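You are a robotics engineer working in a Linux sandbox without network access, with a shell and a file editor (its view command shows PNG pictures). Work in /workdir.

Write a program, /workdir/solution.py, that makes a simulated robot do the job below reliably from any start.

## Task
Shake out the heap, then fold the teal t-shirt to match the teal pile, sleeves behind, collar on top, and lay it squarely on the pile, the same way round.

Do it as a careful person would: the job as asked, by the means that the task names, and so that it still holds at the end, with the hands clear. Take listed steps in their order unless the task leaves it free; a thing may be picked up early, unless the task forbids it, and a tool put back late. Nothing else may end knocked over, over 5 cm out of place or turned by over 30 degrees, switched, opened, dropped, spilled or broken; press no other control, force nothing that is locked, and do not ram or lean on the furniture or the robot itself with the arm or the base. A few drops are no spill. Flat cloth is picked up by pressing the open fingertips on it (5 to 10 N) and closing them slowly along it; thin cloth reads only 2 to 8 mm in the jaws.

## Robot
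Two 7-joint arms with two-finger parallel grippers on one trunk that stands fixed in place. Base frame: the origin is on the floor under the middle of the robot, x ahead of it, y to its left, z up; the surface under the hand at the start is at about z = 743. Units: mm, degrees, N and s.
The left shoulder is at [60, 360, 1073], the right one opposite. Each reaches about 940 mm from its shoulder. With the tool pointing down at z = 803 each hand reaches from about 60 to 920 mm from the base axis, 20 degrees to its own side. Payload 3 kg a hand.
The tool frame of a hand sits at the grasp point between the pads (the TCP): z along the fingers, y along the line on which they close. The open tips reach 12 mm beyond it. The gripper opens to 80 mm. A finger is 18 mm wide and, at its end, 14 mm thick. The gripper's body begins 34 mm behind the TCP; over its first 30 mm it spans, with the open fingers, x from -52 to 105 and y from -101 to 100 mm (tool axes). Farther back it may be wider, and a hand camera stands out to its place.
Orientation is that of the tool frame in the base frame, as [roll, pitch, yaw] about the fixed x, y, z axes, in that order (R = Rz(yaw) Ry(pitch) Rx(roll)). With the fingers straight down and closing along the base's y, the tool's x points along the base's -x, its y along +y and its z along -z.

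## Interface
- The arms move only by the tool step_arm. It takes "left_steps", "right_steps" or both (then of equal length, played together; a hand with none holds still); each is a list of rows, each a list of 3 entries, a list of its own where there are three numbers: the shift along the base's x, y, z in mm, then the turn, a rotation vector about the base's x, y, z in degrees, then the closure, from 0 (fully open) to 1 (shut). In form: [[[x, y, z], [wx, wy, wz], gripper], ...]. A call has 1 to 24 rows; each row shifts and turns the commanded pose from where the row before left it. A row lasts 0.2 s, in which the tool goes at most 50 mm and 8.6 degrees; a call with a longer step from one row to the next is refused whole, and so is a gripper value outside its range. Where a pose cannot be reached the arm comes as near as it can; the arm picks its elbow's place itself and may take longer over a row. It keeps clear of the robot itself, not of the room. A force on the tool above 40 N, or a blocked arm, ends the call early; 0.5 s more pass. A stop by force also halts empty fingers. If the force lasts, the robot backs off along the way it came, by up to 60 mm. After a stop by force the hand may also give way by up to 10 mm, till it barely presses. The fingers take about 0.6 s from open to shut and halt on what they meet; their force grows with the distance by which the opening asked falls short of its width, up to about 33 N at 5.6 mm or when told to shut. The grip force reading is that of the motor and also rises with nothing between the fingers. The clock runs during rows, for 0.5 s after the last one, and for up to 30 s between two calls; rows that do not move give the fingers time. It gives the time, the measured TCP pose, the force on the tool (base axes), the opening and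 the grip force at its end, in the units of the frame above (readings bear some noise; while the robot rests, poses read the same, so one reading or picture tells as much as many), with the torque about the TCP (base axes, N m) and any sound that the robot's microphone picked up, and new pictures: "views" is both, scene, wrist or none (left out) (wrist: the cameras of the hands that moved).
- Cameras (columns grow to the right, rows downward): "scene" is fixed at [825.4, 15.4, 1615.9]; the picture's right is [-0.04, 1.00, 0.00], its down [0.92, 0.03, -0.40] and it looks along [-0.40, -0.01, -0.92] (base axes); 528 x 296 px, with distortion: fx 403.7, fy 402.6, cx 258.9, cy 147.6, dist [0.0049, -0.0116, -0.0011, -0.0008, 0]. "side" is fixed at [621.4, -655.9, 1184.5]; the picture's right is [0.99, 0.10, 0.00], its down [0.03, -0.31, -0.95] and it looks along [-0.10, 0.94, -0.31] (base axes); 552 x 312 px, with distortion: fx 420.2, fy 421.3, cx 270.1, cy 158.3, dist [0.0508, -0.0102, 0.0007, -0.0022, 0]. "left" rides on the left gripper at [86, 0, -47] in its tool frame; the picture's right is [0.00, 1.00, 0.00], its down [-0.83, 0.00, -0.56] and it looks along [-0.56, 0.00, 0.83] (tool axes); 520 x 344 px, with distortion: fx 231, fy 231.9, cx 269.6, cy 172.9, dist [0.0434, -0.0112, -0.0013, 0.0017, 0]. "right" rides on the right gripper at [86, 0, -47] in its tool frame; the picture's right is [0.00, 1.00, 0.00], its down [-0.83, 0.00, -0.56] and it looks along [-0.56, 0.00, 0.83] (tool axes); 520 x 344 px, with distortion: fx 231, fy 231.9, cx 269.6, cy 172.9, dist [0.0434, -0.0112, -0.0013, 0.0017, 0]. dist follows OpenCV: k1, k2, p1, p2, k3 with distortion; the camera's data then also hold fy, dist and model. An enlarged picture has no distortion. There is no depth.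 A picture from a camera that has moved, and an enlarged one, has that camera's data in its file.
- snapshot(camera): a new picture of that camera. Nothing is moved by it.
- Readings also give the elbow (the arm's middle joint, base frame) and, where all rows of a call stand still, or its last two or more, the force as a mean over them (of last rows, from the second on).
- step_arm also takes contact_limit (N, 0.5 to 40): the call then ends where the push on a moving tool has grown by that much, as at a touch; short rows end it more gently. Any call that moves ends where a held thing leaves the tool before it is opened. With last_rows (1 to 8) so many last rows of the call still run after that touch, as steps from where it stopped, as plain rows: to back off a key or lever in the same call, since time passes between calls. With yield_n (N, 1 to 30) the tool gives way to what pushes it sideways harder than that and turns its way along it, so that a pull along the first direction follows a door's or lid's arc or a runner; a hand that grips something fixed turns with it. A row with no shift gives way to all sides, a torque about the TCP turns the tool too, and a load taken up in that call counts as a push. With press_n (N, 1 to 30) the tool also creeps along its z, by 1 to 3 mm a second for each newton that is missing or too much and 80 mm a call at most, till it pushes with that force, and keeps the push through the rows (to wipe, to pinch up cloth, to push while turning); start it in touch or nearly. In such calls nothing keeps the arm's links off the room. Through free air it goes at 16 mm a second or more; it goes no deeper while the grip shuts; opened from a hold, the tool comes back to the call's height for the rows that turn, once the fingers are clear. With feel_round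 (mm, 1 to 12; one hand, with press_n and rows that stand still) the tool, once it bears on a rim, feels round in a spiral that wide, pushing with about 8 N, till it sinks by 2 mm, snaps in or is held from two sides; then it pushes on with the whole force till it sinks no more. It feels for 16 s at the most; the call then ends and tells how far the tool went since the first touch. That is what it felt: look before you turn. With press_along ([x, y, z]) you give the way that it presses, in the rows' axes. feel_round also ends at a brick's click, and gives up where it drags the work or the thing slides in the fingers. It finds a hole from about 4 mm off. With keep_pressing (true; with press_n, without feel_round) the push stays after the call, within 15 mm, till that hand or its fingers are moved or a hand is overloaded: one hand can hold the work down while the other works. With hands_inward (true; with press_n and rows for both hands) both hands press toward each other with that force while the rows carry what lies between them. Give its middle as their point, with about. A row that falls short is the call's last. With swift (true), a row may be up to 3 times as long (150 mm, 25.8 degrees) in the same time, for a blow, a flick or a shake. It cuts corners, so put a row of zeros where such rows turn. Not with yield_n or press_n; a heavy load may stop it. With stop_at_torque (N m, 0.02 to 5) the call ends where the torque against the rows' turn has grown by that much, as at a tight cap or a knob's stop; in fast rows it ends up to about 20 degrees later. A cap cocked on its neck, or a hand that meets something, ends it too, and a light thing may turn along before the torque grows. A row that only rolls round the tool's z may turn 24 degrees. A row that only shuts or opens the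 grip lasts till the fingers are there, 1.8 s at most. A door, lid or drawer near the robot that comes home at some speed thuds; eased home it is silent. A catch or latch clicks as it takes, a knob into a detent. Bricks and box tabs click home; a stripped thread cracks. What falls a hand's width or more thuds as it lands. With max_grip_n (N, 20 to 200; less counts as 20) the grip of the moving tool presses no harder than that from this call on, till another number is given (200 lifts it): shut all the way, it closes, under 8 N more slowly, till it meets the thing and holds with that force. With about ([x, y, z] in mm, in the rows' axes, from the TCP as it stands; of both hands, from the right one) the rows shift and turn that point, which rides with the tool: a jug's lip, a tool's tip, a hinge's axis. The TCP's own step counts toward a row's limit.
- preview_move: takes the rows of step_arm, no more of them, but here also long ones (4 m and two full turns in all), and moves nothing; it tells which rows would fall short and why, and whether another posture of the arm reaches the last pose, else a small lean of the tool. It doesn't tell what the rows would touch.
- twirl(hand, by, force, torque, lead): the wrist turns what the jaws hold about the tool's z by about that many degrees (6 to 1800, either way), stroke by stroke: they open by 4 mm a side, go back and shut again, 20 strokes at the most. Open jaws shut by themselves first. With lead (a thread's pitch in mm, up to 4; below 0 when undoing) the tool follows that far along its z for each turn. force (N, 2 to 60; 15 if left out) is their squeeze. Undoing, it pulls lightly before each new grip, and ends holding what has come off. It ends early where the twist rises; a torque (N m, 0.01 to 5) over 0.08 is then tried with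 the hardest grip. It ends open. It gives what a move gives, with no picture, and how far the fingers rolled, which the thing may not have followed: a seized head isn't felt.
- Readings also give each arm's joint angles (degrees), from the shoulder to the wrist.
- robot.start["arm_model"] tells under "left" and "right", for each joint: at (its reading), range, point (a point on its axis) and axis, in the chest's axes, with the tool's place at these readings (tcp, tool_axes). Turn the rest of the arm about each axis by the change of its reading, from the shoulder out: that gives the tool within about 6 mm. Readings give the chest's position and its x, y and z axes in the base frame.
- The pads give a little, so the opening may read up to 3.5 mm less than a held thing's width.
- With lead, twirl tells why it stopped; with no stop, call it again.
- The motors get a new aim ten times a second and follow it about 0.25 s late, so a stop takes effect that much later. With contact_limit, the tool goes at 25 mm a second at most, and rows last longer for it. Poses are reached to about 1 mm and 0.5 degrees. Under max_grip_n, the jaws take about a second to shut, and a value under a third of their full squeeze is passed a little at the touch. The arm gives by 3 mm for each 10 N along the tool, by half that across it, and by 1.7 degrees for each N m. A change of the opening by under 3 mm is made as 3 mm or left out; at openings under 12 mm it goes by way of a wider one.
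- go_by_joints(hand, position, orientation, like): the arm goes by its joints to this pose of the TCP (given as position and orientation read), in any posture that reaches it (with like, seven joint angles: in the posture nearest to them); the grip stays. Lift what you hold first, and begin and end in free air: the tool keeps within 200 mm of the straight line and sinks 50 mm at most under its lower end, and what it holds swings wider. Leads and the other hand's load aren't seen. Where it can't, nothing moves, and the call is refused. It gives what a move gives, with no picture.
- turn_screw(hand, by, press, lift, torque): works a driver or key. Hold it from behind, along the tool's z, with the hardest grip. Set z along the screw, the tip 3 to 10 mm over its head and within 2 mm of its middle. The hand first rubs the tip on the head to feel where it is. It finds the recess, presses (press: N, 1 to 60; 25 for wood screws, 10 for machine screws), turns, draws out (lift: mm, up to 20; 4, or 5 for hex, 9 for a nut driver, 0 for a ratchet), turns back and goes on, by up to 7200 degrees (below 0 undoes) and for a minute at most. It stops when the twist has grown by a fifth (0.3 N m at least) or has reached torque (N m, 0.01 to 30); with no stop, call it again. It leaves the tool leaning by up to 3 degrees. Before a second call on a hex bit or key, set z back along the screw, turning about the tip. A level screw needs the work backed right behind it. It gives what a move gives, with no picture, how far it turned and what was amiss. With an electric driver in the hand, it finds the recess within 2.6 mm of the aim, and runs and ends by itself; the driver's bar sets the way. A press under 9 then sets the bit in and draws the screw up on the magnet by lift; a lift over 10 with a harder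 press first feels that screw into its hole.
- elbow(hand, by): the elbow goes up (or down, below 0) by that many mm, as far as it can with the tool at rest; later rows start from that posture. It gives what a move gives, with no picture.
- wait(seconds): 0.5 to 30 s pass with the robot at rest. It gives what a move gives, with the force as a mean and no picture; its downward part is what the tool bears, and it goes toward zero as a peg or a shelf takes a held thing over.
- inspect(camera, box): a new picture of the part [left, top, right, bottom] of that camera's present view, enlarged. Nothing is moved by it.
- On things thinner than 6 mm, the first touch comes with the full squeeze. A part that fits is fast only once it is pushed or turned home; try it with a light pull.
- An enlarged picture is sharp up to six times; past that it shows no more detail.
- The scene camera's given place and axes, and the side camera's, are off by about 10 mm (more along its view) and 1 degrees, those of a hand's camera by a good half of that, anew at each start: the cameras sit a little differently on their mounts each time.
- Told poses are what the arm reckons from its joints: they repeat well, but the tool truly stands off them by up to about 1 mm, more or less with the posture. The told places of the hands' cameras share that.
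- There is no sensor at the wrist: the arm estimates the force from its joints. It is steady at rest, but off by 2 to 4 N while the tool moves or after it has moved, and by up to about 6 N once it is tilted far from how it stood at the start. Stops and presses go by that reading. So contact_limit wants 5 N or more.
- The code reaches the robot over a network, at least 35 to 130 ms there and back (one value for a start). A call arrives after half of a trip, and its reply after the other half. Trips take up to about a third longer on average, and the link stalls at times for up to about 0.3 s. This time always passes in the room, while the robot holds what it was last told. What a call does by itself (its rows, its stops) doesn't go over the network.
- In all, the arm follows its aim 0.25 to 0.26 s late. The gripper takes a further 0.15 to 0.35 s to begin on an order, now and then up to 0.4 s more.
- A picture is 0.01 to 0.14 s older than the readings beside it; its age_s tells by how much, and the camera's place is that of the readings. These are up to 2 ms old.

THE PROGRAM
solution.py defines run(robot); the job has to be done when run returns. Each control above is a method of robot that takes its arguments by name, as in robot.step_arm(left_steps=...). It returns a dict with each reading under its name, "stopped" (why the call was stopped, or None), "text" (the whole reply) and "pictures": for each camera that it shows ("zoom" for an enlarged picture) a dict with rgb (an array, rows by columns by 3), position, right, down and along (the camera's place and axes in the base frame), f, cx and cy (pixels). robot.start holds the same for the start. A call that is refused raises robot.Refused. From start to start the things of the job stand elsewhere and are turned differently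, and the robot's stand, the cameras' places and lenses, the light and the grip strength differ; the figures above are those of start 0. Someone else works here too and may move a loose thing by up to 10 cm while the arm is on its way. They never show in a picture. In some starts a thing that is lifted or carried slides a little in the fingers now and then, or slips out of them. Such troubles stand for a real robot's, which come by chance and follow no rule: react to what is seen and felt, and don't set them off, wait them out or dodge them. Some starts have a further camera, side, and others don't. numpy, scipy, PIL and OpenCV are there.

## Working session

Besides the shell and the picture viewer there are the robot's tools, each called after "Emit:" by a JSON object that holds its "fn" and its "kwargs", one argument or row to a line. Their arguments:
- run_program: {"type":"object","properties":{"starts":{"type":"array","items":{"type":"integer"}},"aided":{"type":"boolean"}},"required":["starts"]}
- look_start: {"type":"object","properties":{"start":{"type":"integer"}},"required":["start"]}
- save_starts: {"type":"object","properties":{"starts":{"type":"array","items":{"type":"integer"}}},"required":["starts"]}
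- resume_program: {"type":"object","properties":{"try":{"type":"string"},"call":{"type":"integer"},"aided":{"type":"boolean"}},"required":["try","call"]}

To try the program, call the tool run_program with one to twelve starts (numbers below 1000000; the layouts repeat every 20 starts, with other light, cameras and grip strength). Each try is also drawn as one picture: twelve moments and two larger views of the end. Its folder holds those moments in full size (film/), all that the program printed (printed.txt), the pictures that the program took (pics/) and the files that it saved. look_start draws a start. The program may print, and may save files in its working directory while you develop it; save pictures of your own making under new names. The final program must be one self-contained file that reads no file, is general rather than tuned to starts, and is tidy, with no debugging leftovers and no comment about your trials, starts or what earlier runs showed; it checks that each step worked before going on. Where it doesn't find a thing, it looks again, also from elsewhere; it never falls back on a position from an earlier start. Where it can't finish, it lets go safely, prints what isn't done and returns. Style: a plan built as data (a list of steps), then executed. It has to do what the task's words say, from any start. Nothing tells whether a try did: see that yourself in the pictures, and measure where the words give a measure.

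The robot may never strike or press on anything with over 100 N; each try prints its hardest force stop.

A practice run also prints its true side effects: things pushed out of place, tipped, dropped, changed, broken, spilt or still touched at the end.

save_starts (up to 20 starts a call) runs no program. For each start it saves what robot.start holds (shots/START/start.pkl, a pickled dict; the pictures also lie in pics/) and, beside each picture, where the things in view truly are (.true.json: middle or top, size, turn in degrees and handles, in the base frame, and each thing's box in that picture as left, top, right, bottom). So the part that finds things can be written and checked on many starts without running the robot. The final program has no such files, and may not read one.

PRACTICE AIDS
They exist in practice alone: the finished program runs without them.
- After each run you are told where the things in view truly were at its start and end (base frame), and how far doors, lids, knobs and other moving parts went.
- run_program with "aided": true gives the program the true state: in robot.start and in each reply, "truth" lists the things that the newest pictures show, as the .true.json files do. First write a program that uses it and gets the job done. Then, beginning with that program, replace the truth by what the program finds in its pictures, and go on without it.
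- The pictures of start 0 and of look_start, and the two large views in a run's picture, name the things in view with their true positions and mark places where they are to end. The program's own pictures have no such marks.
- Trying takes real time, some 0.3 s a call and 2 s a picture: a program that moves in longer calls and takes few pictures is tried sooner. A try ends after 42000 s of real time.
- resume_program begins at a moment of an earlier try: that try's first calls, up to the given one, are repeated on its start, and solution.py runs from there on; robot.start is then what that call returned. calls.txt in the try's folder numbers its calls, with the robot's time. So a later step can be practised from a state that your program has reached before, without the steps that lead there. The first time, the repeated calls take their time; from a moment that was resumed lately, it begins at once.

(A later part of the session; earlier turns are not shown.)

```bash
cd /workdir; cat dev/core.py dev/moves.py
```

```text
import itertools
import math
from dataclasses import dataclass, replace

import cv2
import numpy as np
from scipy import ndimage
from scipy.optimize import least_squares
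from scipy.spatial.distance import cdist
from scipy.spatial.transform import Rotation
from scipy.stats import theilslopes

HANDS = ("left", "right")
SIDE = {"left": 1.0, "right": -1.0}
TABLE_Z = 743.0
PILE_Z = 782.0
TIP = 12.0
CELL = 2.0
GRID_X = np.arange(220.0, 1060.0, CELL)
GRID_Y = np.arange(-560.0, 640.0, CELL)
GRID = np.stack(np.meshgrid(GRID_X, GRID_Y, indexing="ij"), -1)
DOWN = np.diag([-1.0, 1.0, -1.0])
ROWS_PER_CALL = 13


def vec(*values):
    return np.array(values, float)


def unit(v):
    return np.asarray(v, float) / np.maximum(np.linalg.norm(v, axis=-1, keepdims=True), 1e-9)


def norm(v):
    return float(np.linalg.norm(v))


def heading(v):
    return math.degrees(math.atan2(v[1], v[0]))


def towards(angle):
    return vec(math.cos(math.radians(angle)), math.sin(math.radians(angle)))


def across(v):
    return vec(-v[1], v[0])


def wrap(angle, middle=0.0, period=360.0):
    return middle + (angle - middle + period / 2) % period - period / 2


def at(xy, z):
    return vec(xy[0], xy[1], z)


def cell_of(xy):
    return (np.asarray(xy) - GRID[0, 0]) / CELL


def sample(image, xy):
    cells = cell_of(xy)
    return ndimage.map_coordinates(image, [cells[..., 0], cells[..., 1]], order=1, mode="nearest")


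def disc(radius):
    size = 2 * int(round(radius / CELL)) + 1
    return cv2.getStructuringElement(cv2.MORPH_ELLIPSE, (size, size))


# ---------------------------------------------------------------- arms

def tool_matrix(yaw, lean):
    tilt = Rotation.from_rotvec(np.asarray(lean, float) @ [[0, 1, 0], [-1, 0, 0]], degrees=True)
    return (tilt * Rotation.from_euler("z", yaw, degrees=True)).as_matrix() @ DOWN


@dataclass(frozen=True)
class Pose:
    """A hand's TCP, its turn about the vertical, its body's lean (degrees, in x and y) and jaw gap."""
    p: np.ndarray
    yaw: float = 0.0
    lean: tuple = (0.0, 0.0)
    gap: float = 80.0

    def matrix(self):
        return tool_matrix(self.yaw, self.lean)

    def blend(self, other, t):
        lean = np.array(self.lean) * (1 - t) + np.array(other.lean) * t
        return Pose(self.p * (1 - t) + other.p * t, self.yaw * (1 - t) + other.yaw * t,
                    tuple(lean), self.gap * (1 - t) + other.gap * t)

    def moved(self, *shift):
        return replace(self, p=self.p + vec(*shift))


HAND_BALLS = np.array([[0, 0, -8], [-8, -64, -66], [-8, -20, -66], [-8, 20, -66], [-8, 64, -66], [78, 0, -58],
                       [0, 0, -135], [0, 0, -195], [0, 0, -250]], float)
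HAND_RADII = [22, 44, 44, 44, 44, 46, 54, 62, 62]
LEFT_RADII, RIGHT_RADII = np.array(HAND_RADII + [72, 88] + [102] * 5), np.array(HAND_RADII + [84, 90, 90, 86, 82, 82, 82])
HAND_CORNERS = np.array([[-52, 0, -34]] + [[x, side * y, z] for side in (1, -1) for x, y, z in
                                           [(-35, 101, -34), (35, 101, -34), (105, 25, -34), (105, 25, -70)]], float)
ANY_LEAN = np.array([(x, y) for x in range(-56, 57, 8) for y in range(-56, 57, 8) if math.hypot(x, y) < 60], float)
UPPER_ARM, FOREARM, FULL_STRETCH = 326.6, 392.8, 700.0


@dataclass(frozen=True)
class Room:
    """What the arms keep clear of besides the table: the pile, and the wall at this y on the left."""
    pile: object = None
    wall: float = math.inf


def shoulder(hand):
    return vec(60, 360 * SIDE[hand], 1073)


def tool_points(model, angles):
    """The TCP and the ends of the tool's axes at these joint angles."""
    points = np.array(model["tcp"]) + 100 * np.vstack([np.zeros(3), model["tool_axes"]])
    for axis, point, change in reversed(list(zip(model["axis"], model["point"], np.subtract(angles, model["at"])))):
        points = Rotation.from_rotvec(np.array(axis) * change, degrees=True).apply(points - point) + point
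    return points


def yaw_room(hand, pose):
    """Degrees left to the last wrist joint before its stop."""
    bearing = heading((pose.p - shoulder(hand))[:2])
    return 160 - abs(pose.yaw - bearing + 45 * SIDE[hand])


def arm_shapes(hand, pose, extra_leans, room):
    """For each extra lean: balls that cover the arm, the mm by which it overreaches or meets the room, and
    how near the shoulder and the wrist come to their singular postures."""
    matrices = tool_matrix(pose.yaw, extra_leans + pose.lean)
    axis, root = matrices[:, :, 2], shoulder(hand)
    back = pose.p - 207 * axis
    wrist = back + 88 * unit(np.cross(axis, np.cross(root - back, axis)))
    stretch = np.linalg.norm(wrist - root, axis=1, keepdims=True)
    line, span = unit(wrist - root), np.minimum(stretch, UPPER_ARM + FOREARM - 1)
    along = (UPPER_ARM ** 2 - FOREARM ** 2 + span ** 2) / (2 * span)
    rise = np.sqrt(np.maximum(UPPER_ARM ** 2 - along ** 2, 0))
    elbow = root + along * line + rise * unit(vec(0, 0, 1) - line * line[:, 2:])
    links = [wrist + (elbow - wrist) * t for t in np.linspace(0, 1, 6)] + [(elbow + root) / 2]
    balls = np.hstack([pose.p + HAND_BALLS @ matrices.transpose(0, 2, 1), np.stack(links, 1)])
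    corners = pose.p + HAND_CORNERS @ matrices.transpose(0, 2, 1)
    floor = np.where(room.pile is not None and room.pile.covers(corners[..., :2], 20), PILE_Z + 6, TABLE_Z + 10)
    trouble = np.maximum(stretch[:, 0] - FULL_STRETCH, 0) + np.maximum(floor - corners[..., 2], 0).max(1)
    ahead = unit(line[:, :2])
    pitch = [np.degrees(np.arctan2(-v[:, 2], (v[:, :2] * ahead).sum(1))) for v in (axis, wrist - elbow)]
    strain = 0.5 * np.maximum(36 - (pitch[0] - pitch[1]), 0)
    if hand == "left":
        farthest = np.maximum(corners[..., 1].max(1) + 11, (balls[:, 6:10, 1] + LEFT_RADII[6:10]).max(1))
        trouble += np.maximum(farthest - room.wall, 0) + 0.4 * np.maximum(elbow[:, 1] - min(room.wall - 140, 400), 0)
        strain += 0.15 * np.maximum(130 - ((elbow - root)[:, :2] * ahead).sum(1), 0)
    return balls, trouble, strain


def can_reach(hand, pose):
    return arm_shapes(hand, pose, ANY_LEAN, Room())[1].min() < 8


def leant(poses, room, before=((0, 0), (0, 0)), choices=(ANY_LEAN, ANY_LEAN)):
    """Leans both hands till they reach and keep apart. Returns the poses, the added leans and the trouble left."""
    options = []
    for hand, last, extra in zip(HANDS, before, choices):
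        balls, trouble, strain = arm_shapes(hand, poses[hand], extra, room)
        effort = strain + ((extra ** 2).sum(1) + 0.7 * ((extra - last) ** 2).sum(1)) / 400
        order = np.argsort(trouble + effort)[:90]
        options.append((extra[order], balls[order], trouble[order], effort[order]))
    for count in (1, 90):
        (extra_l, balls_l, trouble_l, effort_l), (extra_r, balls_r, trouble_r, effort_r) = (
            [part[:count] for part in option] for option in options)
        gaps = cdist(balls_l.reshape(-1, 3), balls_r.reshape(-1, 3)).reshape(len(balls_l), len(LEFT_RADII), len(balls_r), -1)
        gaps = gaps - LEFT_RADII[:, None, None] - RIGHT_RADII
        clearance = gaps.min((1, 3))
        crowding = 0.2 * np.maximum(20 - clearance, 0) + 0.08 * np.maximum(90 - gaps[:, 8:, :, 8:].min((1, 3)), 0)
        if crowding[0, 0] == 0:
            break
    trouble = trouble_l[:, None] + trouble_r + np.maximum(8 - clearance, 0)
    effort = effort_l[:, None] + effort_r + crowding
    i, j = np.unravel_index(np.argmin(trouble + effort), trouble.shape)
    added = extra_l[i], extra_r[j]
    return ({hand: replace(poses[hand], lean=tuple(extra + poses[hand].lean)) for hand, extra in zip(HANDS, added)},
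            added, float(trouble[i, j]))


def rows_through(start, waypoints, step, turn):
    """Poses of both hands, row by row, from start through the waypoints ({hand: Pose})."""
    rows = [start]
    for goal in waypoints:
        last, count = rows[-1], 1
        for hand in goal:
            angle = math.hypot(goal[hand].yaw - last[hand].yaw, norm(np.subtract(goal[hand].lean, last[hand].lean)))
            angle *= 1 + max(norm(goal[hand].lean), norm(last[hand].lean)) / 220
            count = max(count, math.ceil(norm(goal[hand].p - last[hand].p) / step), math.ceil(angle / turn))
        rows += [{hand: last[hand].blend(goal.get(hand, last[hand]), (i + 1) / count) for hand in HANDS}
                 for i in range(count)]
    return rows[1:]


def cleared(rows, room):
    """The rows with the leans that they need, and the worst trouble that is left in them."""
    path, added, worst = [], np.zeros((2, 2)), 0.0
    for poses in rows:
        poses, added, trouble = leant(poses, room, added)
        path.append(poses)
        worst = max(worst, trouble + sum(max(-yaw_room(hand, poses[hand]), 0) for hand in HANDS))
    return path, worst


class Arms:
    """Plays waypoints, each {hand: Pose}, as rows of step_arm."""

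    def __init__(self, robot):
        self.robot = robot
        self.reply, self.room = robot.start, Room()
        self.pose = {hand: self.measured(hand, 0.0, self.opening(hand)) for hand in HANDS}

    def opening(self, hand):
        return float(self.reply[hand + "_opening"])

    def force(self, hand):
        return np.array(self.reply[hand + "_force"], float)

    def wait(self, seconds):
        self.reply = self.robot.wait(seconds=seconds)

    def measured(self, hand, near_yaw, gap):
        matrix = Rotation.from_euler("xyz", self.reply[hand + "_orientation"], degrees=True).as_matrix()
        up = -matrix[:, 2]
        lean = unit(up[:2]) * math.degrees(math.acos(min(up[2], 1.0)))
        turn = DOWN @ tool_matrix(0.0, lean).T @ matrix @ DOWN
        return Pose(np.array(self.reply[hand + "_position"], float), wrap(heading(turn[:2, 0]), near_yaw),
                    tuple(lean), gap)

    def go(self, *waypoints, step=48.0, exact=False, **options):
        """Moves through the waypoints, leaning the hands where needed. Returns why it was stopped, or None."""
        most, most_turn = (149.0, 25.0) if options.get("swift") else (49.5, 8.3)
        path = rows_through(self.pose, waypoints, step, 0.88 * most_turn)
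        if not exact:
            path = rows_through(self.pose, cleared(path, self.room)[0], most, most_turn)
        hands = [hand for hand in HANDS if not exact or any(hand in point for point in waypoints)]
        shortfalls = 0
        while path:
            rows = path[:math.ceil(len(path) / math.ceil(len(path) / ROWS_PER_CALL))]
            if not exact and rows[-1]["left"].p[1] > max(self.pose["left"].p[1] + 40, 70):
                _, tilt, twist = self.reply["left_joint angles"][:3]
                self.untwist("left", 12 if tilt * twist > 0 else 45)
            stopped = self.play(hands, rows, options)
            if stopped:
                return stopped
            away = [max(norm(self.pose[hand].p - row[hand].p) for hand in hands) for row in rows]
            done = len(rows) if away[-1] < 15 or "press_n" in options else int(np.argmin(away)) + 1
            shortfalls += done < len(rows)
            if shortfalls > 3:
                return "the arms fall short"
            path = rows_through(self.pose, path[done:], most, most_turn)
        return None

    def untwist(self, hand, allowed, twist=0.0):
        """Takes the twist out of an upper arm, so that its elbow stands upright; the hand ends where it is."""
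        angles, model = np.array(self.reply[hand + "_joint angles"]), self.robot.start["arm_model"][hand]
        if abs(angles[2] - twist) <= allowed and abs(angles[4]) < 110 and angles[5] > 5:
            return
        bearing, goal = heading(self.pose[hand].p - shoulder(hand)), tool_points(model, angles)
        guess = [-SIDE[hand] * bearing, 20, 0, 100, 0, 80, SIDE[hand] * (self.pose[hand].yaw - bearing)]
        like = least_squares(lambda q: np.r_[(tool_points(model, q) - goal).ravel(), q[2] - twist], guess).x
        try:
            self.reply = self.robot.go_by_joints(hand=hand, position=self.reply[hand + "_position"],
                                                 orientation=self.reply[hand + "_orientation"], like=like.tolist())
        except self.robot.Refused:
            self.reply = self.robot.elbow(hand=hand, by=120)

    def play(self, hands, path, options):
        steps = {}
        for hand in hands:
            poses = [self.pose[hand]] + [row[hand] for row in path]
            steps[hand + "_steps"] = [
                [(b.p - a.p).round(3).tolist(),
                 Rotation.from_matrix(b.matrix() @ a.matrix().T).as_rotvec(degrees=True).round(4).tolist(),
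                 float(np.clip(1 - b.gap / 80, 0, 1))] for a, b in zip(poses, poses[1:])]
        self.reply = self.robot.step_arm(**steps, **options)
        stopped = self.reply["stopped"]
        for hand in hands:
            told = path[-1][hand]
            found = self.measured(hand, (told.yaw + self.pose[hand].yaw) / 2, told.gap)
            astray = stopped or "press_n" in options or norm(found.p - told.p) > 4
            self.pose[hand] = found if astray else told.blend(found, 0.4)
        return stopped


# ---------------------------------------------------------------- cameras

class View:
    """One picture of a hand camera, with the camera's corrected place."""

    def __init__(self, picture, hand, mount):
        self.rgb, self.hand = picture["rgb"], hand
        self.told_place = np.array(picture["position"], float)
        axes = np.array([picture["right"], picture["down"], picture["along"]], float).T
        self.told_axes = Rotation.from_matrix(axes).as_matrix()
        self.lens = np.array([[picture["f"], 0, picture["cx"]],
                              [0, picture.get("fy", picture["f"]), picture["cy"]], [0, 0, 1]], float)
        self.dist = np.array(picture.get("dist", np.zeros(5)), float)
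        self.remount(mount)

    def remount(self, mount):
        self.place = self.told_place + self.told_axes @ mount[:3]
        self.axes = self.told_axes @ Rotation.from_rotvec(mount[3:], degrees=True).as_matrix()

    def project(self, points):
        local = (points - self.place) @ self.axes
        x, y = np.moveaxis(local[..., :2] / np.maximum(local[..., 2:], 1e-3), -1, 0)
        k1, k2, p1, p2, k3 = self.dist
        r = np.minimum(x * x + y * y, 3.0)
        gain = 1 + r * (k1 + r * (k2 + r * k3))
        u = x * gain + 2 * p1 * x * y + p2 * (r + 2 * x * x)
        v = y * gain + 2 * p2 * x * y + p1 * (r + 2 * y * y)
        return np.stack([u * self.lens[0, 0] + self.lens[0, 2], v * self.lens[1, 1] + self.lens[1, 2]], -1)

    def directions(self, pixels):
        flat = cv2.undistortPoints(np.asarray(pixels, float).reshape(-1, 1, 2), self.lens, self.dist).reshape(-1, 2)
        rays = np.c_[flat, np.ones(len(flat))]
        return rays / np.linalg.norm(rays, axis=1, keepdims=True)

    def unhidden(self):
        """The part of the picture that the hand's own open fingers leave free."""
        rows, columns = np.indices(self.rgb.shape[:2])
        x, y = (columns - self.lens[0, 2]) / self.lens[0, 0], (rows - self.lens[1, 2]) / self.lens[1, 1]
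        return ~((y > 0.24) & (abs(x) > 0.27) & (abs(x) < 0.72 + 1.2 * (y - 0.24)))

    def from_above(self, image, z, outside=0):
        pixels = self.project(np.dstack([GRID, np.full(GRID.shape[:2], z)])).astype(np.float32)
        return cv2.remap(image, pixels[..., 0], pixels[..., 1], cv2.INTER_LINEAR, borderValue=outside)

    def tealness(self):
        rgb = self.rgb.astype(np.float32)
        return (rgb[..., 1] - rgb[..., 0]) / (rgb[..., 1] + rgb[..., 0] + 20)


def fit_mounts(views):
    """How each camera sits on its hand: rays to the same feature have to meet."""
    sift = cv2.SIFT_create(1200, contrastThreshold=0.015)
    features = []
    for view in views:
        points, looks = sift.detectAndCompute(cv2.cvtColor(view.rgb, cv2.COLOR_RGB2GRAY), view.unhidden().astype(np.uint8))
        if len(points) > 10:
            features.append((view, view.directions([point.pt for point in points]), looks))
    pairs = []
    for (a, rays_a, looks_a), (b, rays_b, looks_b) in itertools.combinations(features, 2):
        good = [m for m, n in cv2.BFMatcher().knnMatch(looks_a, looks_b, k=2) if m.distance < 0.75 * n.distance]
        if len(good) > 3:
            pairs.append((a, b, rays_a[[m.queryIdx for m in good]], rays_b[[m.trainIdx for m in good]]))

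    def meetings(mounts):
        for view in views:
            view.remount(mounts.reshape(2, 6)[HANDS.index(view.hand)])
        gaps, heights = [], []
        for a, b, rays_a, rays_b in pairs:
            rays_a, rays_b, base = rays_a @ a.axes.T, rays_b @ b.axes.T, b.place - a.place
            normal = np.cross(rays_a, rays_b)
            size = np.linalg.norm(normal, axis=1) + 1e-9
            gaps.append(normal @ base / size)
            heights.append(a.place[2] + rays_a[:, 2] * (np.cross(base, rays_b) * normal).sum(1) / size ** 2)
        return np.concatenate(gaps), np.concatenate(heights)

    mounts, spread = np.zeros(12), np.tile([5, 5, 8, 0.5, 0.5, 0.5], 2)
    for gate in (20, 6, 3) if pairs else ():
        gaps, heights = meetings(mounts)
        keep = (abs(gaps) < gate) & (abs(heights - TABLE_Z - 40) < 110)
        mounts = least_squares(lambda m: np.r_[meetings(m)[0][keep], m / spread], mounts, loss="soft_l1").x
    for view in views:
        view.remount(mounts.reshape(2, 6)[HANDS.index(view.hand)])
    return dict(zip(HANDS, mounts.reshape(2, 6)))


def teal_map(views, z):
    """Cells of the plane at height z that every camera which sees them finds covered with teal cloth."""
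    seen = np.zeros(GRID.shape[:2], bool)
    covered = np.ones(GRID.shape[:2], bool)
    for view in views:
        teal = view.tealness()
        inside = ndimage.binary_fill_holes(teal > 0.08)
        teal = np.where(inside, np.maximum(teal, 0.12), teal).astype(np.float32)
        free = view.from_above(view.unhidden().astype(np.float32), z) > 0.99
        covered &= ~free | (view.from_above(teal, z) > 0.08)
        seen |= free
    return cv2.morphologyEx((covered & seen).astype(np.uint8), cv2.MORPH_OPEN, disc(2)).astype(bool)


def blobs(mask, least_area=4000):
    labels, count = ndimage.label(mask)
    found = [ndimage.binary_fill_holes(labels == i) for i in range(1, count + 1)
             if (labels == i).sum() * CELL ** 2 > least_area]
    return sorted(found, key=np.sum, reverse=True)


def outline(mask):
    contours, _ = cv2.findContours(mask.astype(np.uint8), cv2.RETR_EXTERNAL, cv2.CHAIN_APPROX_NONE)
    cells = max(contours, key=len)[:, 0]
    return GRID[cells[:, 1], cells[:, 0]]


@dataclass
class Tip:
    """A corner of an outline: where it is, which way it points, and the share of cloth round it."""
    xy: np.ndarray
    out: np.ndarray
    filled: float


def tips_of(mask, radius=26.0):
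    kernel = disc(radius).astype(np.float32)
    kernel /= kernel.sum()
    image = mask.astype(np.float32)
    edge = outline(mask)
    share = cv2.filter2D(image, -1, kernel)
    filled = sample(share, edge)
    middle = np.stack([sample(cv2.filter2D(image * GRID[..., i].astype(np.float32), -1, kernel), edge)
                       for i in range(2)], -1) / filled[:, None]
    sharpest = ndimage.minimum_filter1d(filled, 25, mode="wrap")
    found = []
    for i in np.flatnonzero((filled <= sharpest) & (filled < 0.45)):
        if all(norm(edge[i] - tip.xy) > 15 for tip in found):
            found.append(Tip(edge[i], unit(edge[i] - middle[i]), float(filled[i])))
    return found


# ---------------------------------------------------------------- two-handed moves

@dataclass(frozen=True)
class Grip:
    """A pinch: its place, the headings of the cloth's edge from it and of the line of closing, the jaws' gap,
    the height of the layers, the hand's lean, and by how much more it may lean sideways."""
    xy: np.ndarray
    out: float
    closing: float
    gap: float
    thick: float = 7.0
    lean: tuple = (0.0, 0.0)
    most_lean: float = 24.0

    def pose(self, half_turns):
        return Pose(at(self.xy, TABLE_Z + TIP + self.thick), wrap(self.closing - 90, 0, 180) + 180 * half_turns,
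                    self.lean, self.gap)


@dataclass(frozen=True)
class Hold:
    """Both hands on one cloth: the point between them, the heading from the right one to the left, their distance,
    their turns against that heading, and how far the left and the right one lean outward."""
    middle: np.ndarray
    line: float
    span: float
    twists: dict
    splay: tuple = (0.0, 0.0)

    @classmethod
    def of(cls, poses):
        left, right = (poses[hand].p for hand in HANDS)
        line = wrap(heading(left - right), 90)
        return cls((left + right) / 2, line, norm((left - right)[:2]), {hand: poses[hand].yaw - line for hand in HANDS})

    def poses(self):
        outward = {hand: SIDE[hand] * towards(self.line) for hand in HANDS}
        return {hand: Pose(self.middle + at(outward[hand] * self.span / 2, 0), self.line + self.twists[hand],
                           tuple(outward[hand] * splay), 0.0) for hand, splay in zip(HANDS, self.splay)}

    def to(self, xy, z, **changes):
        return replace(self, middle=at(xy, z), **changes)

    def way_to(self, goal):
        """Waypoints on which the hands keep their distance while the line between them turns."""
        count = 1 + int(abs(goal.line - self.line) // 20)
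        return [Hold(self.middle + (goal.middle - self.middle) * t, self.line + (goal.line - self.line) * t,
                     self.span + (goal.span - self.span) * t,
                     {hand: self.twists[hand] * (1 - t) + goal.twists[hand] * t for hand in HANDS}, goal.splay).poses()
                for t in np.arange(1, count + 1) / count]


def choose_pinch(options, route, room):
    """Which of the options ({hand: Grip}) to take, and which way round, so that the route after it can be followed."""
    plans = []
    for taken in options:
        for half_turns in itertools.product((-1, 0, 1), repeat=len(taken)):
            pinch = {hand: taken[hand].pose(turns) for hand, turns in zip(taken, half_turns)}
            waypoints = route(pinch, taken)
            if min(yaw_room(hand, point[hand]) for point in [pinch] + waypoints for hand in point) < 0:
                continue
            sideways = [np.outer(np.linspace(-1, 1, 13) * taken[hand].most_lean, towards(taken[hand].closing + 90))
                        if hand in taken else ANY_LEAN for hand in HANDS]
            start, _, trouble = leant({**PARKED, **pinch}, room, choices=sideways)
            path, worst = cleared(rows_through(start, waypoints, 130, 45), room)
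            leans = np.mean([norm(poses[hand].lean) for poses in [start] + path for hand in HANDS])
            effort = 0.1 * leans + sum(0.003 * abs(pinch[hand].yaw) + 0.3 * taken[hand].most_lean for hand in taken)
            plans.append((max(trouble, worst), effort, {hand: start[hand] for hand in taken}, taken))
    if not plans:
        return math.inf, None, None
    trouble, _, pinch, taken = min(plans, key=lambda plan: plan[0] + plan[1])
    return trouble, pinch, taken


PARKED = {hand: Pose(vec(600, 300 * SIDE[hand], 1130), 0, (24, 0)) for hand in HANDS}


def tips_outward(hold, taken):
    """The hold in which both pinched tips point away from each other."""
    return replace(hold, twists={hand: hold.twists[hand] + wrap(hold.line + 90 - 90 * SIDE[hand] - taken[hand].out)
                                 for hand in HANDS})


def laying(hold, start, end, top=1185.0, bow=1.0, count=7):
    """Waypoints that lower hanging cloth onto the table while they draw it from start to end. With a bow above 1
    the hands run ahead before they sink, which keeps the trailing end straight."""
    way, low = end - start - 35 * unit(end - start), TABLE_Z + 50
    holds = [hold.to(start + t * way, top + (low - top) * t ** bow, span=hold.span * (1 - 0.03 * t))
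             for t in np.arange(1, count + 1) / count]
    return [hold.poses() for hold in [hold.to(start, 1185)] + holds + [holds[-1].to(end, TABLE_Z + 27)]]


def folding(pinch, targets, lean):
    """Waypoints that carry each pinched point over in an arch to its target, where the hands end with this lean."""
    waypoints = []
    for t in (0.12, 0.3, 0.5, 0.7, 0.88, 1.0):
        waypoints.append({})
        for hand, pose in pinch.items():
            way = targets[hand] - pose.p
            rise = way[2] * t ** 0.5 + 0.35 * norm(way) * math.sin(math.pi * t) ** 0.8
            waypoints[-1][hand] = Pose(pose.p + at(way * t, rise), pose.yaw, tuple(np.multiply(pose.lean, 1 - t) + lean * t), 0.0)
    return waypoints


LEAD = 91


def landing(hold, room, length, aside, far_aside):
    """Waypoints that set a hanging shirt's collar on the far end of the pile and draw its fold to the near end.
    Where the right hand cannot reach far enough, a longer run-up swings the collar out."""
    def poses(ahead, height, shift=0.0):
        return hold.to(room.pile.point(ahead, aside + shift), PILE_Z + height).poses()

    touch = length - 24
    lead = next((ahead for ahead in range(LEAD, 20, -4) if can_reach("right", poses(ahead, touch, far_aside - aside - 5)["right"])), 20)
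    run, shift, bulge = (np.interp(lead, (55, LEAD), values) for values in ((110, 40), (-11, -1), (33, 31)))
    shift, end = shift + far_aside - aside, bulge - length / 2
    far = leant(poses(lead, touch, shift), room)[0]
    run_up = [{hand: pose.moved(*(-back * room.pile.along), up) for hand, pose in far.items()}
              for back, up in ((run, 55), (run / 2, 50), (0, 42), (0, 0))]
    draw = np.linspace((lead - 25, touch - 38, shift), (end + 22, 52, 0), 4)
    return run_up + [poses(*point) for point in draw] + [poses(end, 32)]
```

```bash
cd /workdir; cat dev/sight.py
```

```text
# ---------------------------------------------------------------- what the pictures show

class Trouble(Exception):
    pass


class OutOfReach(Trouble):
    pass


@dataclass(frozen=True)
class Frame:
    """A place on the table and a direction; `along` points from the hem's end to the collar's."""
    origin: np.ndarray
    along: np.ndarray

    def point(self, ahead, aside):
        return self.origin + ahead * self.along + aside * across(self.along)

    def local(self, xy):
        return (xy - self.origin) @ self.along, (xy - self.origin) @ across(self.along)


@dataclass(frozen=True)
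class Hem(Frame):
    smooth: bool


@dataclass(frozen=True)
class Box(Frame):
    """A rectangle about its middle."""
    length: float
    width: float

    @classmethod
    def round(cls, mask, rough_along=(1.0, 0.0)):
        middle, size, angle = cv2.minAreaRect(outline(mask).astype(np.float32))
        quarter = int(np.argmax([towards(angle + 90 * i) @ rough_along for i in range(4)]))
        return cls(vec(*middle), towards(angle + 90 * quarter), size[quarter % 2] + CELL, size[1 - quarter % 2] + CELL)

    def covers(self, xy, margin=0.0):
        ahead, aside = self.local(xy)
        return (abs(ahead) < self.length / 2 + margin) & (abs(aside) < self.width / 2 + margin)

    def extent_in_y(self):
        half = (abs(self.along[1]) * self.length + abs(self.along[0]) * self.width) / 2
        return self.origin[1] - half, self.origin[1] + half


def closed(mask, radius):
    return cv2.morphologyEx(mask.astype(np.uint8), cv2.MORPH_CLOSE, disc(radius)).astype(bool)


def opened(mask, radius):
    return cv2.morphologyEx(mask.astype(np.uint8), cv2.MORPH_OPEN, disc(radius)).astype(bool)


def largest(mask):
    labels, count = ndimage.label(mask)
    if not count:
        raise Trouble("the shirt's front does not show")
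    return labels == 1 + np.argmax(np.bincount(labels.ravel())[1:])


def hull_of(mask):
    corners = cv2.convexHull(np.argwhere(mask)[:, ::-1].astype(np.int32))
    return cv2.fillConvexPoly(np.zeros(mask.shape, np.uint8), corners, 1).astype(bool)


def yellow_map(views, z):
    found = np.zeros(GRID.shape[:2], bool)
    for view in views:
        rgb = view.rgb.astype(np.float32)
        warm = rgb[..., :2].min(-1)
        found |= view.from_above((warm - rgb[..., 2]) / (warm + rgb[..., 2] + 20) * view.unhidden(), z) > 0.37
    return opened(found, 4)


def petal_map(views, z):
    """Cells that no camera finds teal."""
    found = np.ones(GRID.shape[:2], bool)
    for view in views:
        found &= (view.from_above(view.unhidden().astype(np.float32), z) < 0.99) | (view.from_above(view.tealness(), z) < 0.05)
    return found


def find_pile(views):
    """The teal thing with a flower that fills its rectangle best. The flower lies at the end opposite the collar."""
    yellow, found = yellow_map(views, PILE_Z - 12), []
    for blob in blobs(closed(teal_map(views, PILE_Z - 12), 12), 15000):
        flower = yellow & Box.round(blob).covers(GRID)
        if flower.sum() > 150:
            box = Box.round(blob, Box.round(blob).origin - GRID[flower].mean(0))
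            found.append((hull_of(blob).sum() / (box.length * box.width), box))
    return max(found, key=lambda entry: entry[0])[1] if found else None


def find_wall(views, pile):
    """The y at which the table meets the wall: the sharpest change of brightness beyond the pile."""
    rows, changes, corner = abs(GRID_X - pile.origin[0]) < 200, [], pile.extent_in_y()[1]
    for view in views:
        shade = np.log(view.from_above(view.rgb, TABLE_Z - 3)[rows].sum(-1) + 30.0)
        free = view.from_above(view.unhidden().astype(np.float32), TABLE_Z - 3)[rows] > 0.99
        changes.append(np.where(free[:, 4:] & free[:, :-4], shade[:, 4:] - shade[:, :-4], np.nan))
    changes, places = np.vstack(changes), GRID_Y[2:-2]
    change = abs(np.nansum(changes, 0)) / np.maximum(np.isfinite(changes).sum(0), 100) * (places > corner + 6)
    return float(places[np.argmax(change)]) if change.max() > 0.55 else corner + 60


def stitch_depth(views, a, b, inward):
    """By how many per cent a line of stitches, a little inside the edge from a to b, darkens the cloth."""
    points = a + np.linspace(0.0, 1.0, 30)[:, None, None] * (b - a) + np.arange(-24.0, 45.0)[:, None] * inward
    deepest = 0.0
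    for view in views:
        pixels = view.project(np.dstack([points, np.full(points.shape[:2], TABLE_Z + 3)])).astype(np.float32)
        free, teal, green = (cv2.remap(image.astype(np.float32), pixels[..., 0], pixels[..., 1], cv2.INTER_LINEAR)
                             for image in (view.unhidden(), view.tealness(), view.rgb[..., 1]))
        seen = free.min(1) > 0.99
        if seen.sum() >= 15:
            edge = np.argmax(teal[seen] > 0.5 * np.median(teal[seen, -15:]), 1)
            edge = np.clip(ndimage.median_filter(edge, 5), 0, 42)
            profile = np.median(np.take_along_axis(np.log(green[seen] + 5), edge[:, None] + np.arange(26), 1), 0)
            deepest = max(deepest, 100 * (np.minimum(profile[5:14], profile[15:24]) - profile[10:19]).max())
    return deepest


class Sight:
    """The shirt as the hand cameras show it from above."""

    def __init__(self, views, mask, pile):
        self.views, self.mask = views, mask
        self.cells, self.shape = GRID[mask], closed(mask, 16)
        self.pile, self.tips = pile, tips_of(self.shape)
        self.flower = GRID[yellow_map(views, TABLE_Z + 3) & hull_of(mask)]

    @classmethod
    def of(cls, views, pile):
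        """The shirt, unless all but a little of it lies on the pile or out of view."""
        found = blobs(closed(teal_map(views, TABLE_Z + 3) & ~pile.covers(GRID, 22), 8), 12000)
        return cls(views, found[0], pile) if found and opened(found[0], 30).any() else None

    def innermost(self):
        return GRID[np.unravel_index(np.argmax(ndimage.distance_transform_edt(self.mask)), self.mask.shape)]

    def flank(self, frame, side, ahead, window=8.0):
        """How far the cloth reaches to one side of the frame's axis there."""
        along, aside = frame.local(self.cells)
        return (side * aside[abs(along - ahead) < window]).max(initial=0.0) + CELL / 2

    def end(self, frame, way, aside, window=8.0):
        """Where the cloth ends along the frame's axis, forward (way 1) or backward (-1)."""
        along, sideways = frame.local(self.cells)
        near = abs(sideways - aside) < window
        return way * ((way * along[near if near.any() else ...]).max() + CELL / 2)

    def corner(self, frame, side, from_end, from_side):
        """The point that lies so far inside the cloth's backward end and its side."""
        end = self.end(frame, -1, side * (self.flank(frame, side, self.end(frame, -1, 0) + 40) - 20), 12)
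        aside = side * (self.flank(frame, side, end + from_end, 5) - from_side)
        return frame.point(self.end(frame, -1, aside, 5) + from_end, aside)

    def hem(self):
        """The middle of the hem and the way into the shirt, if the hem lies open."""
        edge, found = outline(self.shape), []
        for a, b in itertools.combinations(self.tips, 2):
            width = norm(a.xy - b.xy)
            bulge = cdist(np.linspace(a.xy, b.xy, 20), edge).min(1).max()
            if 250 < width < 326 and bulge < 26:
                inward = across(unit(a.xy - b.xy))
                frame = Frame((a.xy + b.xy) / 2, inward * np.sign(inward @ (self.cells.mean(0) - a.xy)))
                square = max(abs(self.flank(frame, side, ahead) - width / 2) for side in (1, -1) for ahead in (50, 100, 150))
                stitches = min(stitch_depth(self.views, frame.origin, frame.point(0, aside), frame.along) for aside in (115, -115))
                smooth = square < 24 and width > 285
                found.append((stitches + 4 * (square < 25) + (width > 280), Hem(frame.origin, frame.along, smooth)))
        score, hem = max(found, key=lambda entry: entry[0], default=(0, None))
        return hem if score > 4.5 else None

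    def face_up(self, hem):
        ahead, aside = hem.local(self.flower)
        if ((abs(ahead - 240) < 70) & (abs(aside) < 90)).sum() > 230:
            return True
        ahead, aside = hem.local(GRID[petal_map(self.views, TABLE_Z + 3) & ndimage.binary_erosion(self.mask, iterations=4)])
        return ((abs(ahead - 205) < 30) & (abs(aside) < 90) & (ahead < self.end(hem, 1, 0, 40) - 70)).sum() > 30

    def spine(self, hem):
        """The line midway between the body's sides."""
        aheads = np.arange(30.0, 200.0, 8.0)
        middles = [(self.flank(hem, 1, s, 4) - self.flank(hem, -1, s, 4)) / 2 for s in aheads]
        slope, start = theilslopes(middles, aheads, method="joint")[:2]
        return Frame(hem.point(0, start), unit(hem.along + slope * across(hem.along)))

    def sleeve(self, frame, side):
        """The sleeve's outermost tip."""
        along, aside = frame.local(self.cells)
        xy = self.cells[np.argmax(np.where(along > 200, side * aside + 0.35 * along, -np.inf))]
        return Tip(xy, unit(xy - self.cells[np.linalg.norm(self.cells - xy, axis=1) < 35].mean(0)), 0.0)

    def spread(self, spine, side):
        """Whether that side of the body and its sleeve lie spread out."""
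        return (min(self.flank(spine, side, ahead) for ahead in (60, 130, 200)) > 138
                and self.flank(spine, side, 310, 80) > 176)

    def sleeve_pairs(self, held_before):
        """Both sleeves of a shirt that lies open, if each stands out from the body or has just been held."""
        hem = self.hem()
        if not hem:
            return []
        spine = self.spine(hem)
        tips = [self.sleeve(spine, side) for side in (1, -1)]
        sure = [self.flank(spine, side, 310, 80) > self.flank(spine, side, 150) + 20
                or any(norm(tip.xy - xy) < 60 for xy in held_before) for side, tip in zip((1, -1), tips)]
        return [tips] * (all(sure) and norm(tips[0].xy - tips[1].xy) > 320 and all(map(self.in_the_open, tips)))

    def side_pairs(self):
        """The sleeve and the hem's corner of each side that lies spread out."""
        hem = self.hem()
        spine = hem and self.spine(hem)
        pairs = [[self.sleeve(spine, side), Tip(self.corner(spine, side, 0, 0), unit(side * across(spine.along) - spine.along), 0.0)]
                 for side in (1, -1) if hem and self.spread(spine, side)]
        return [pair for pair in pairs if all(map(self.in_the_open, pair))]

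    def tip_pairs(self, held_before, far_apart):
        """Pairs of tips to lift by, the best first. A tip that hung lowest goes well with one that was held."""
        def worth(pair):
            apart = norm(pair[0].xy - pair[1].xy)
            plain = (apart if far_apart or len(held_before) < 2 else -abs(apart - 300)) - 250 * (pair[0].filled + pair[1].filled)
            if len(held_before) < 2:
                return plain
            line = Frame(held_before[0], unit(held_before[1] - held_before[0]))
            old, new = sorted(pair, key=lambda tip: abs(line.local(tip.xy)[1]))
            if apart < 170 or min(norm(old.xy - xy) for xy in held_before) > 55:
                return plain - 1000
            return plain + 3 * abs(line.local(new.xy)[1])

        edge = outline(self.shape)
        flanks = [Tip(edge[np.argmax(side * edge[:, 1])], vec(0, side), 0.5) for side in (1, -1)]
        pairs = sorted(itertools.combinations(filter(self.in_the_open, self.tips), 2), key=worth, reverse=True)
        return pairs[:4] + [flanks] * all(map(self.in_the_open, flanks))

    def in_the_open(self, tip):
        return tip.xy[0] < 860 and -420 < tip.xy[1] < self.pile.origin[1] - 70 and not self.pile.covers(tip.xy, 25)


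class PileTop:
    """What lies uppermost on the pile, seen from above in the pile's frame, a pixel to the millimetre."""
    AHEAD, ASIDE = np.mgrid[-170:171, -150:151]

    def __init__(self, view, pile, z):
        xy = pile.point(self.AHEAD[..., None], self.ASIDE[..., None])
        pixels = view.project(np.dstack([xy, np.full(self.AHEAD.shape, z)])).astype(np.float32)
        teal, green = (cv2.remap(image.astype(np.float32), pixels[..., 0], pixels[..., 1], cv2.INTER_LINEAR)
                       for image in (view.tealness(), view.rgb[..., 1]))
        self.shade = np.log(green + 5)
        self.teal = largest(opened(teal > 0.5 * np.median(teal[self.window(20, 60, 60)]), 4))
        self.flower = largest(opened(hull_of(self.teal) & ~self.teal, 16))

    @staticmethod
    def window(start, end, half_width):
        return np.s_[170 + start:170 + end, 150 - half_width:151 + half_width]

    def places(self, mask):
        return np.c_[self.AHEAD[mask], self.ASIDE[mask]]

    def wrinkled_area(self):
        plain = ndimage.binary_erosion(self.teal, iterations=8)
        return (plain & (ndimage.gaussian_gradient_magnitude(self.shade, 2.4) > 0.015))[self.window(-100, 27, 72)].sum()

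    def seams(self):
        fine = ndimage.gaussian_filter(self.shade, 1.0) - ndimage.gaussian_filter(self.shade, 3.0)
        return ndimage.gaussian_filter(np.clip(fine, -0.05, 0), 1.2)

    def faults(self, model, pile):
        """How this top differs from the model's, each measure as a share of what passes for neat."""
        match = cv2.matchTemplate(self.seams()[self.window(-8, 108, 98)], model.seams()[self.window(22, 78, 58)],
                                  cv2.TM_CCOEFF_NORMED)
        collar = np.subtract(np.unravel_index(match.argmax(), match.shape), (30, 40))
        flower, cloth = self.places(self.flower), self.places(self.teal)
        shift = flower.mean(0) - model.places(model.flower).mean(0) - (6, 0)
        return {"sticks out": max((abs(cloth).max(0) - (pile.length / 2, pile.width / 2)) / (25, 19)),
                "too wide": (np.ptp(cloth[:, 1]) - pile.width) / 27,
                "off the middle": max(abs(shift) / (19, 14)),
                "collar out of place": max(max(abs(collar - (4, 0)) / 21), 0.26 / max(match.max(), 0.01)),
                "creased": max((1.06 - self.flower.sum() / model.flower.sum()) / 0.11,
                               abs(np.ptp(flower[:, 0]) / np.ptp(flower[:, 1]) - 1) / 0.11),
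                "wrinkled": math.sqrt(self.wrinkled_area() / 650)}
```

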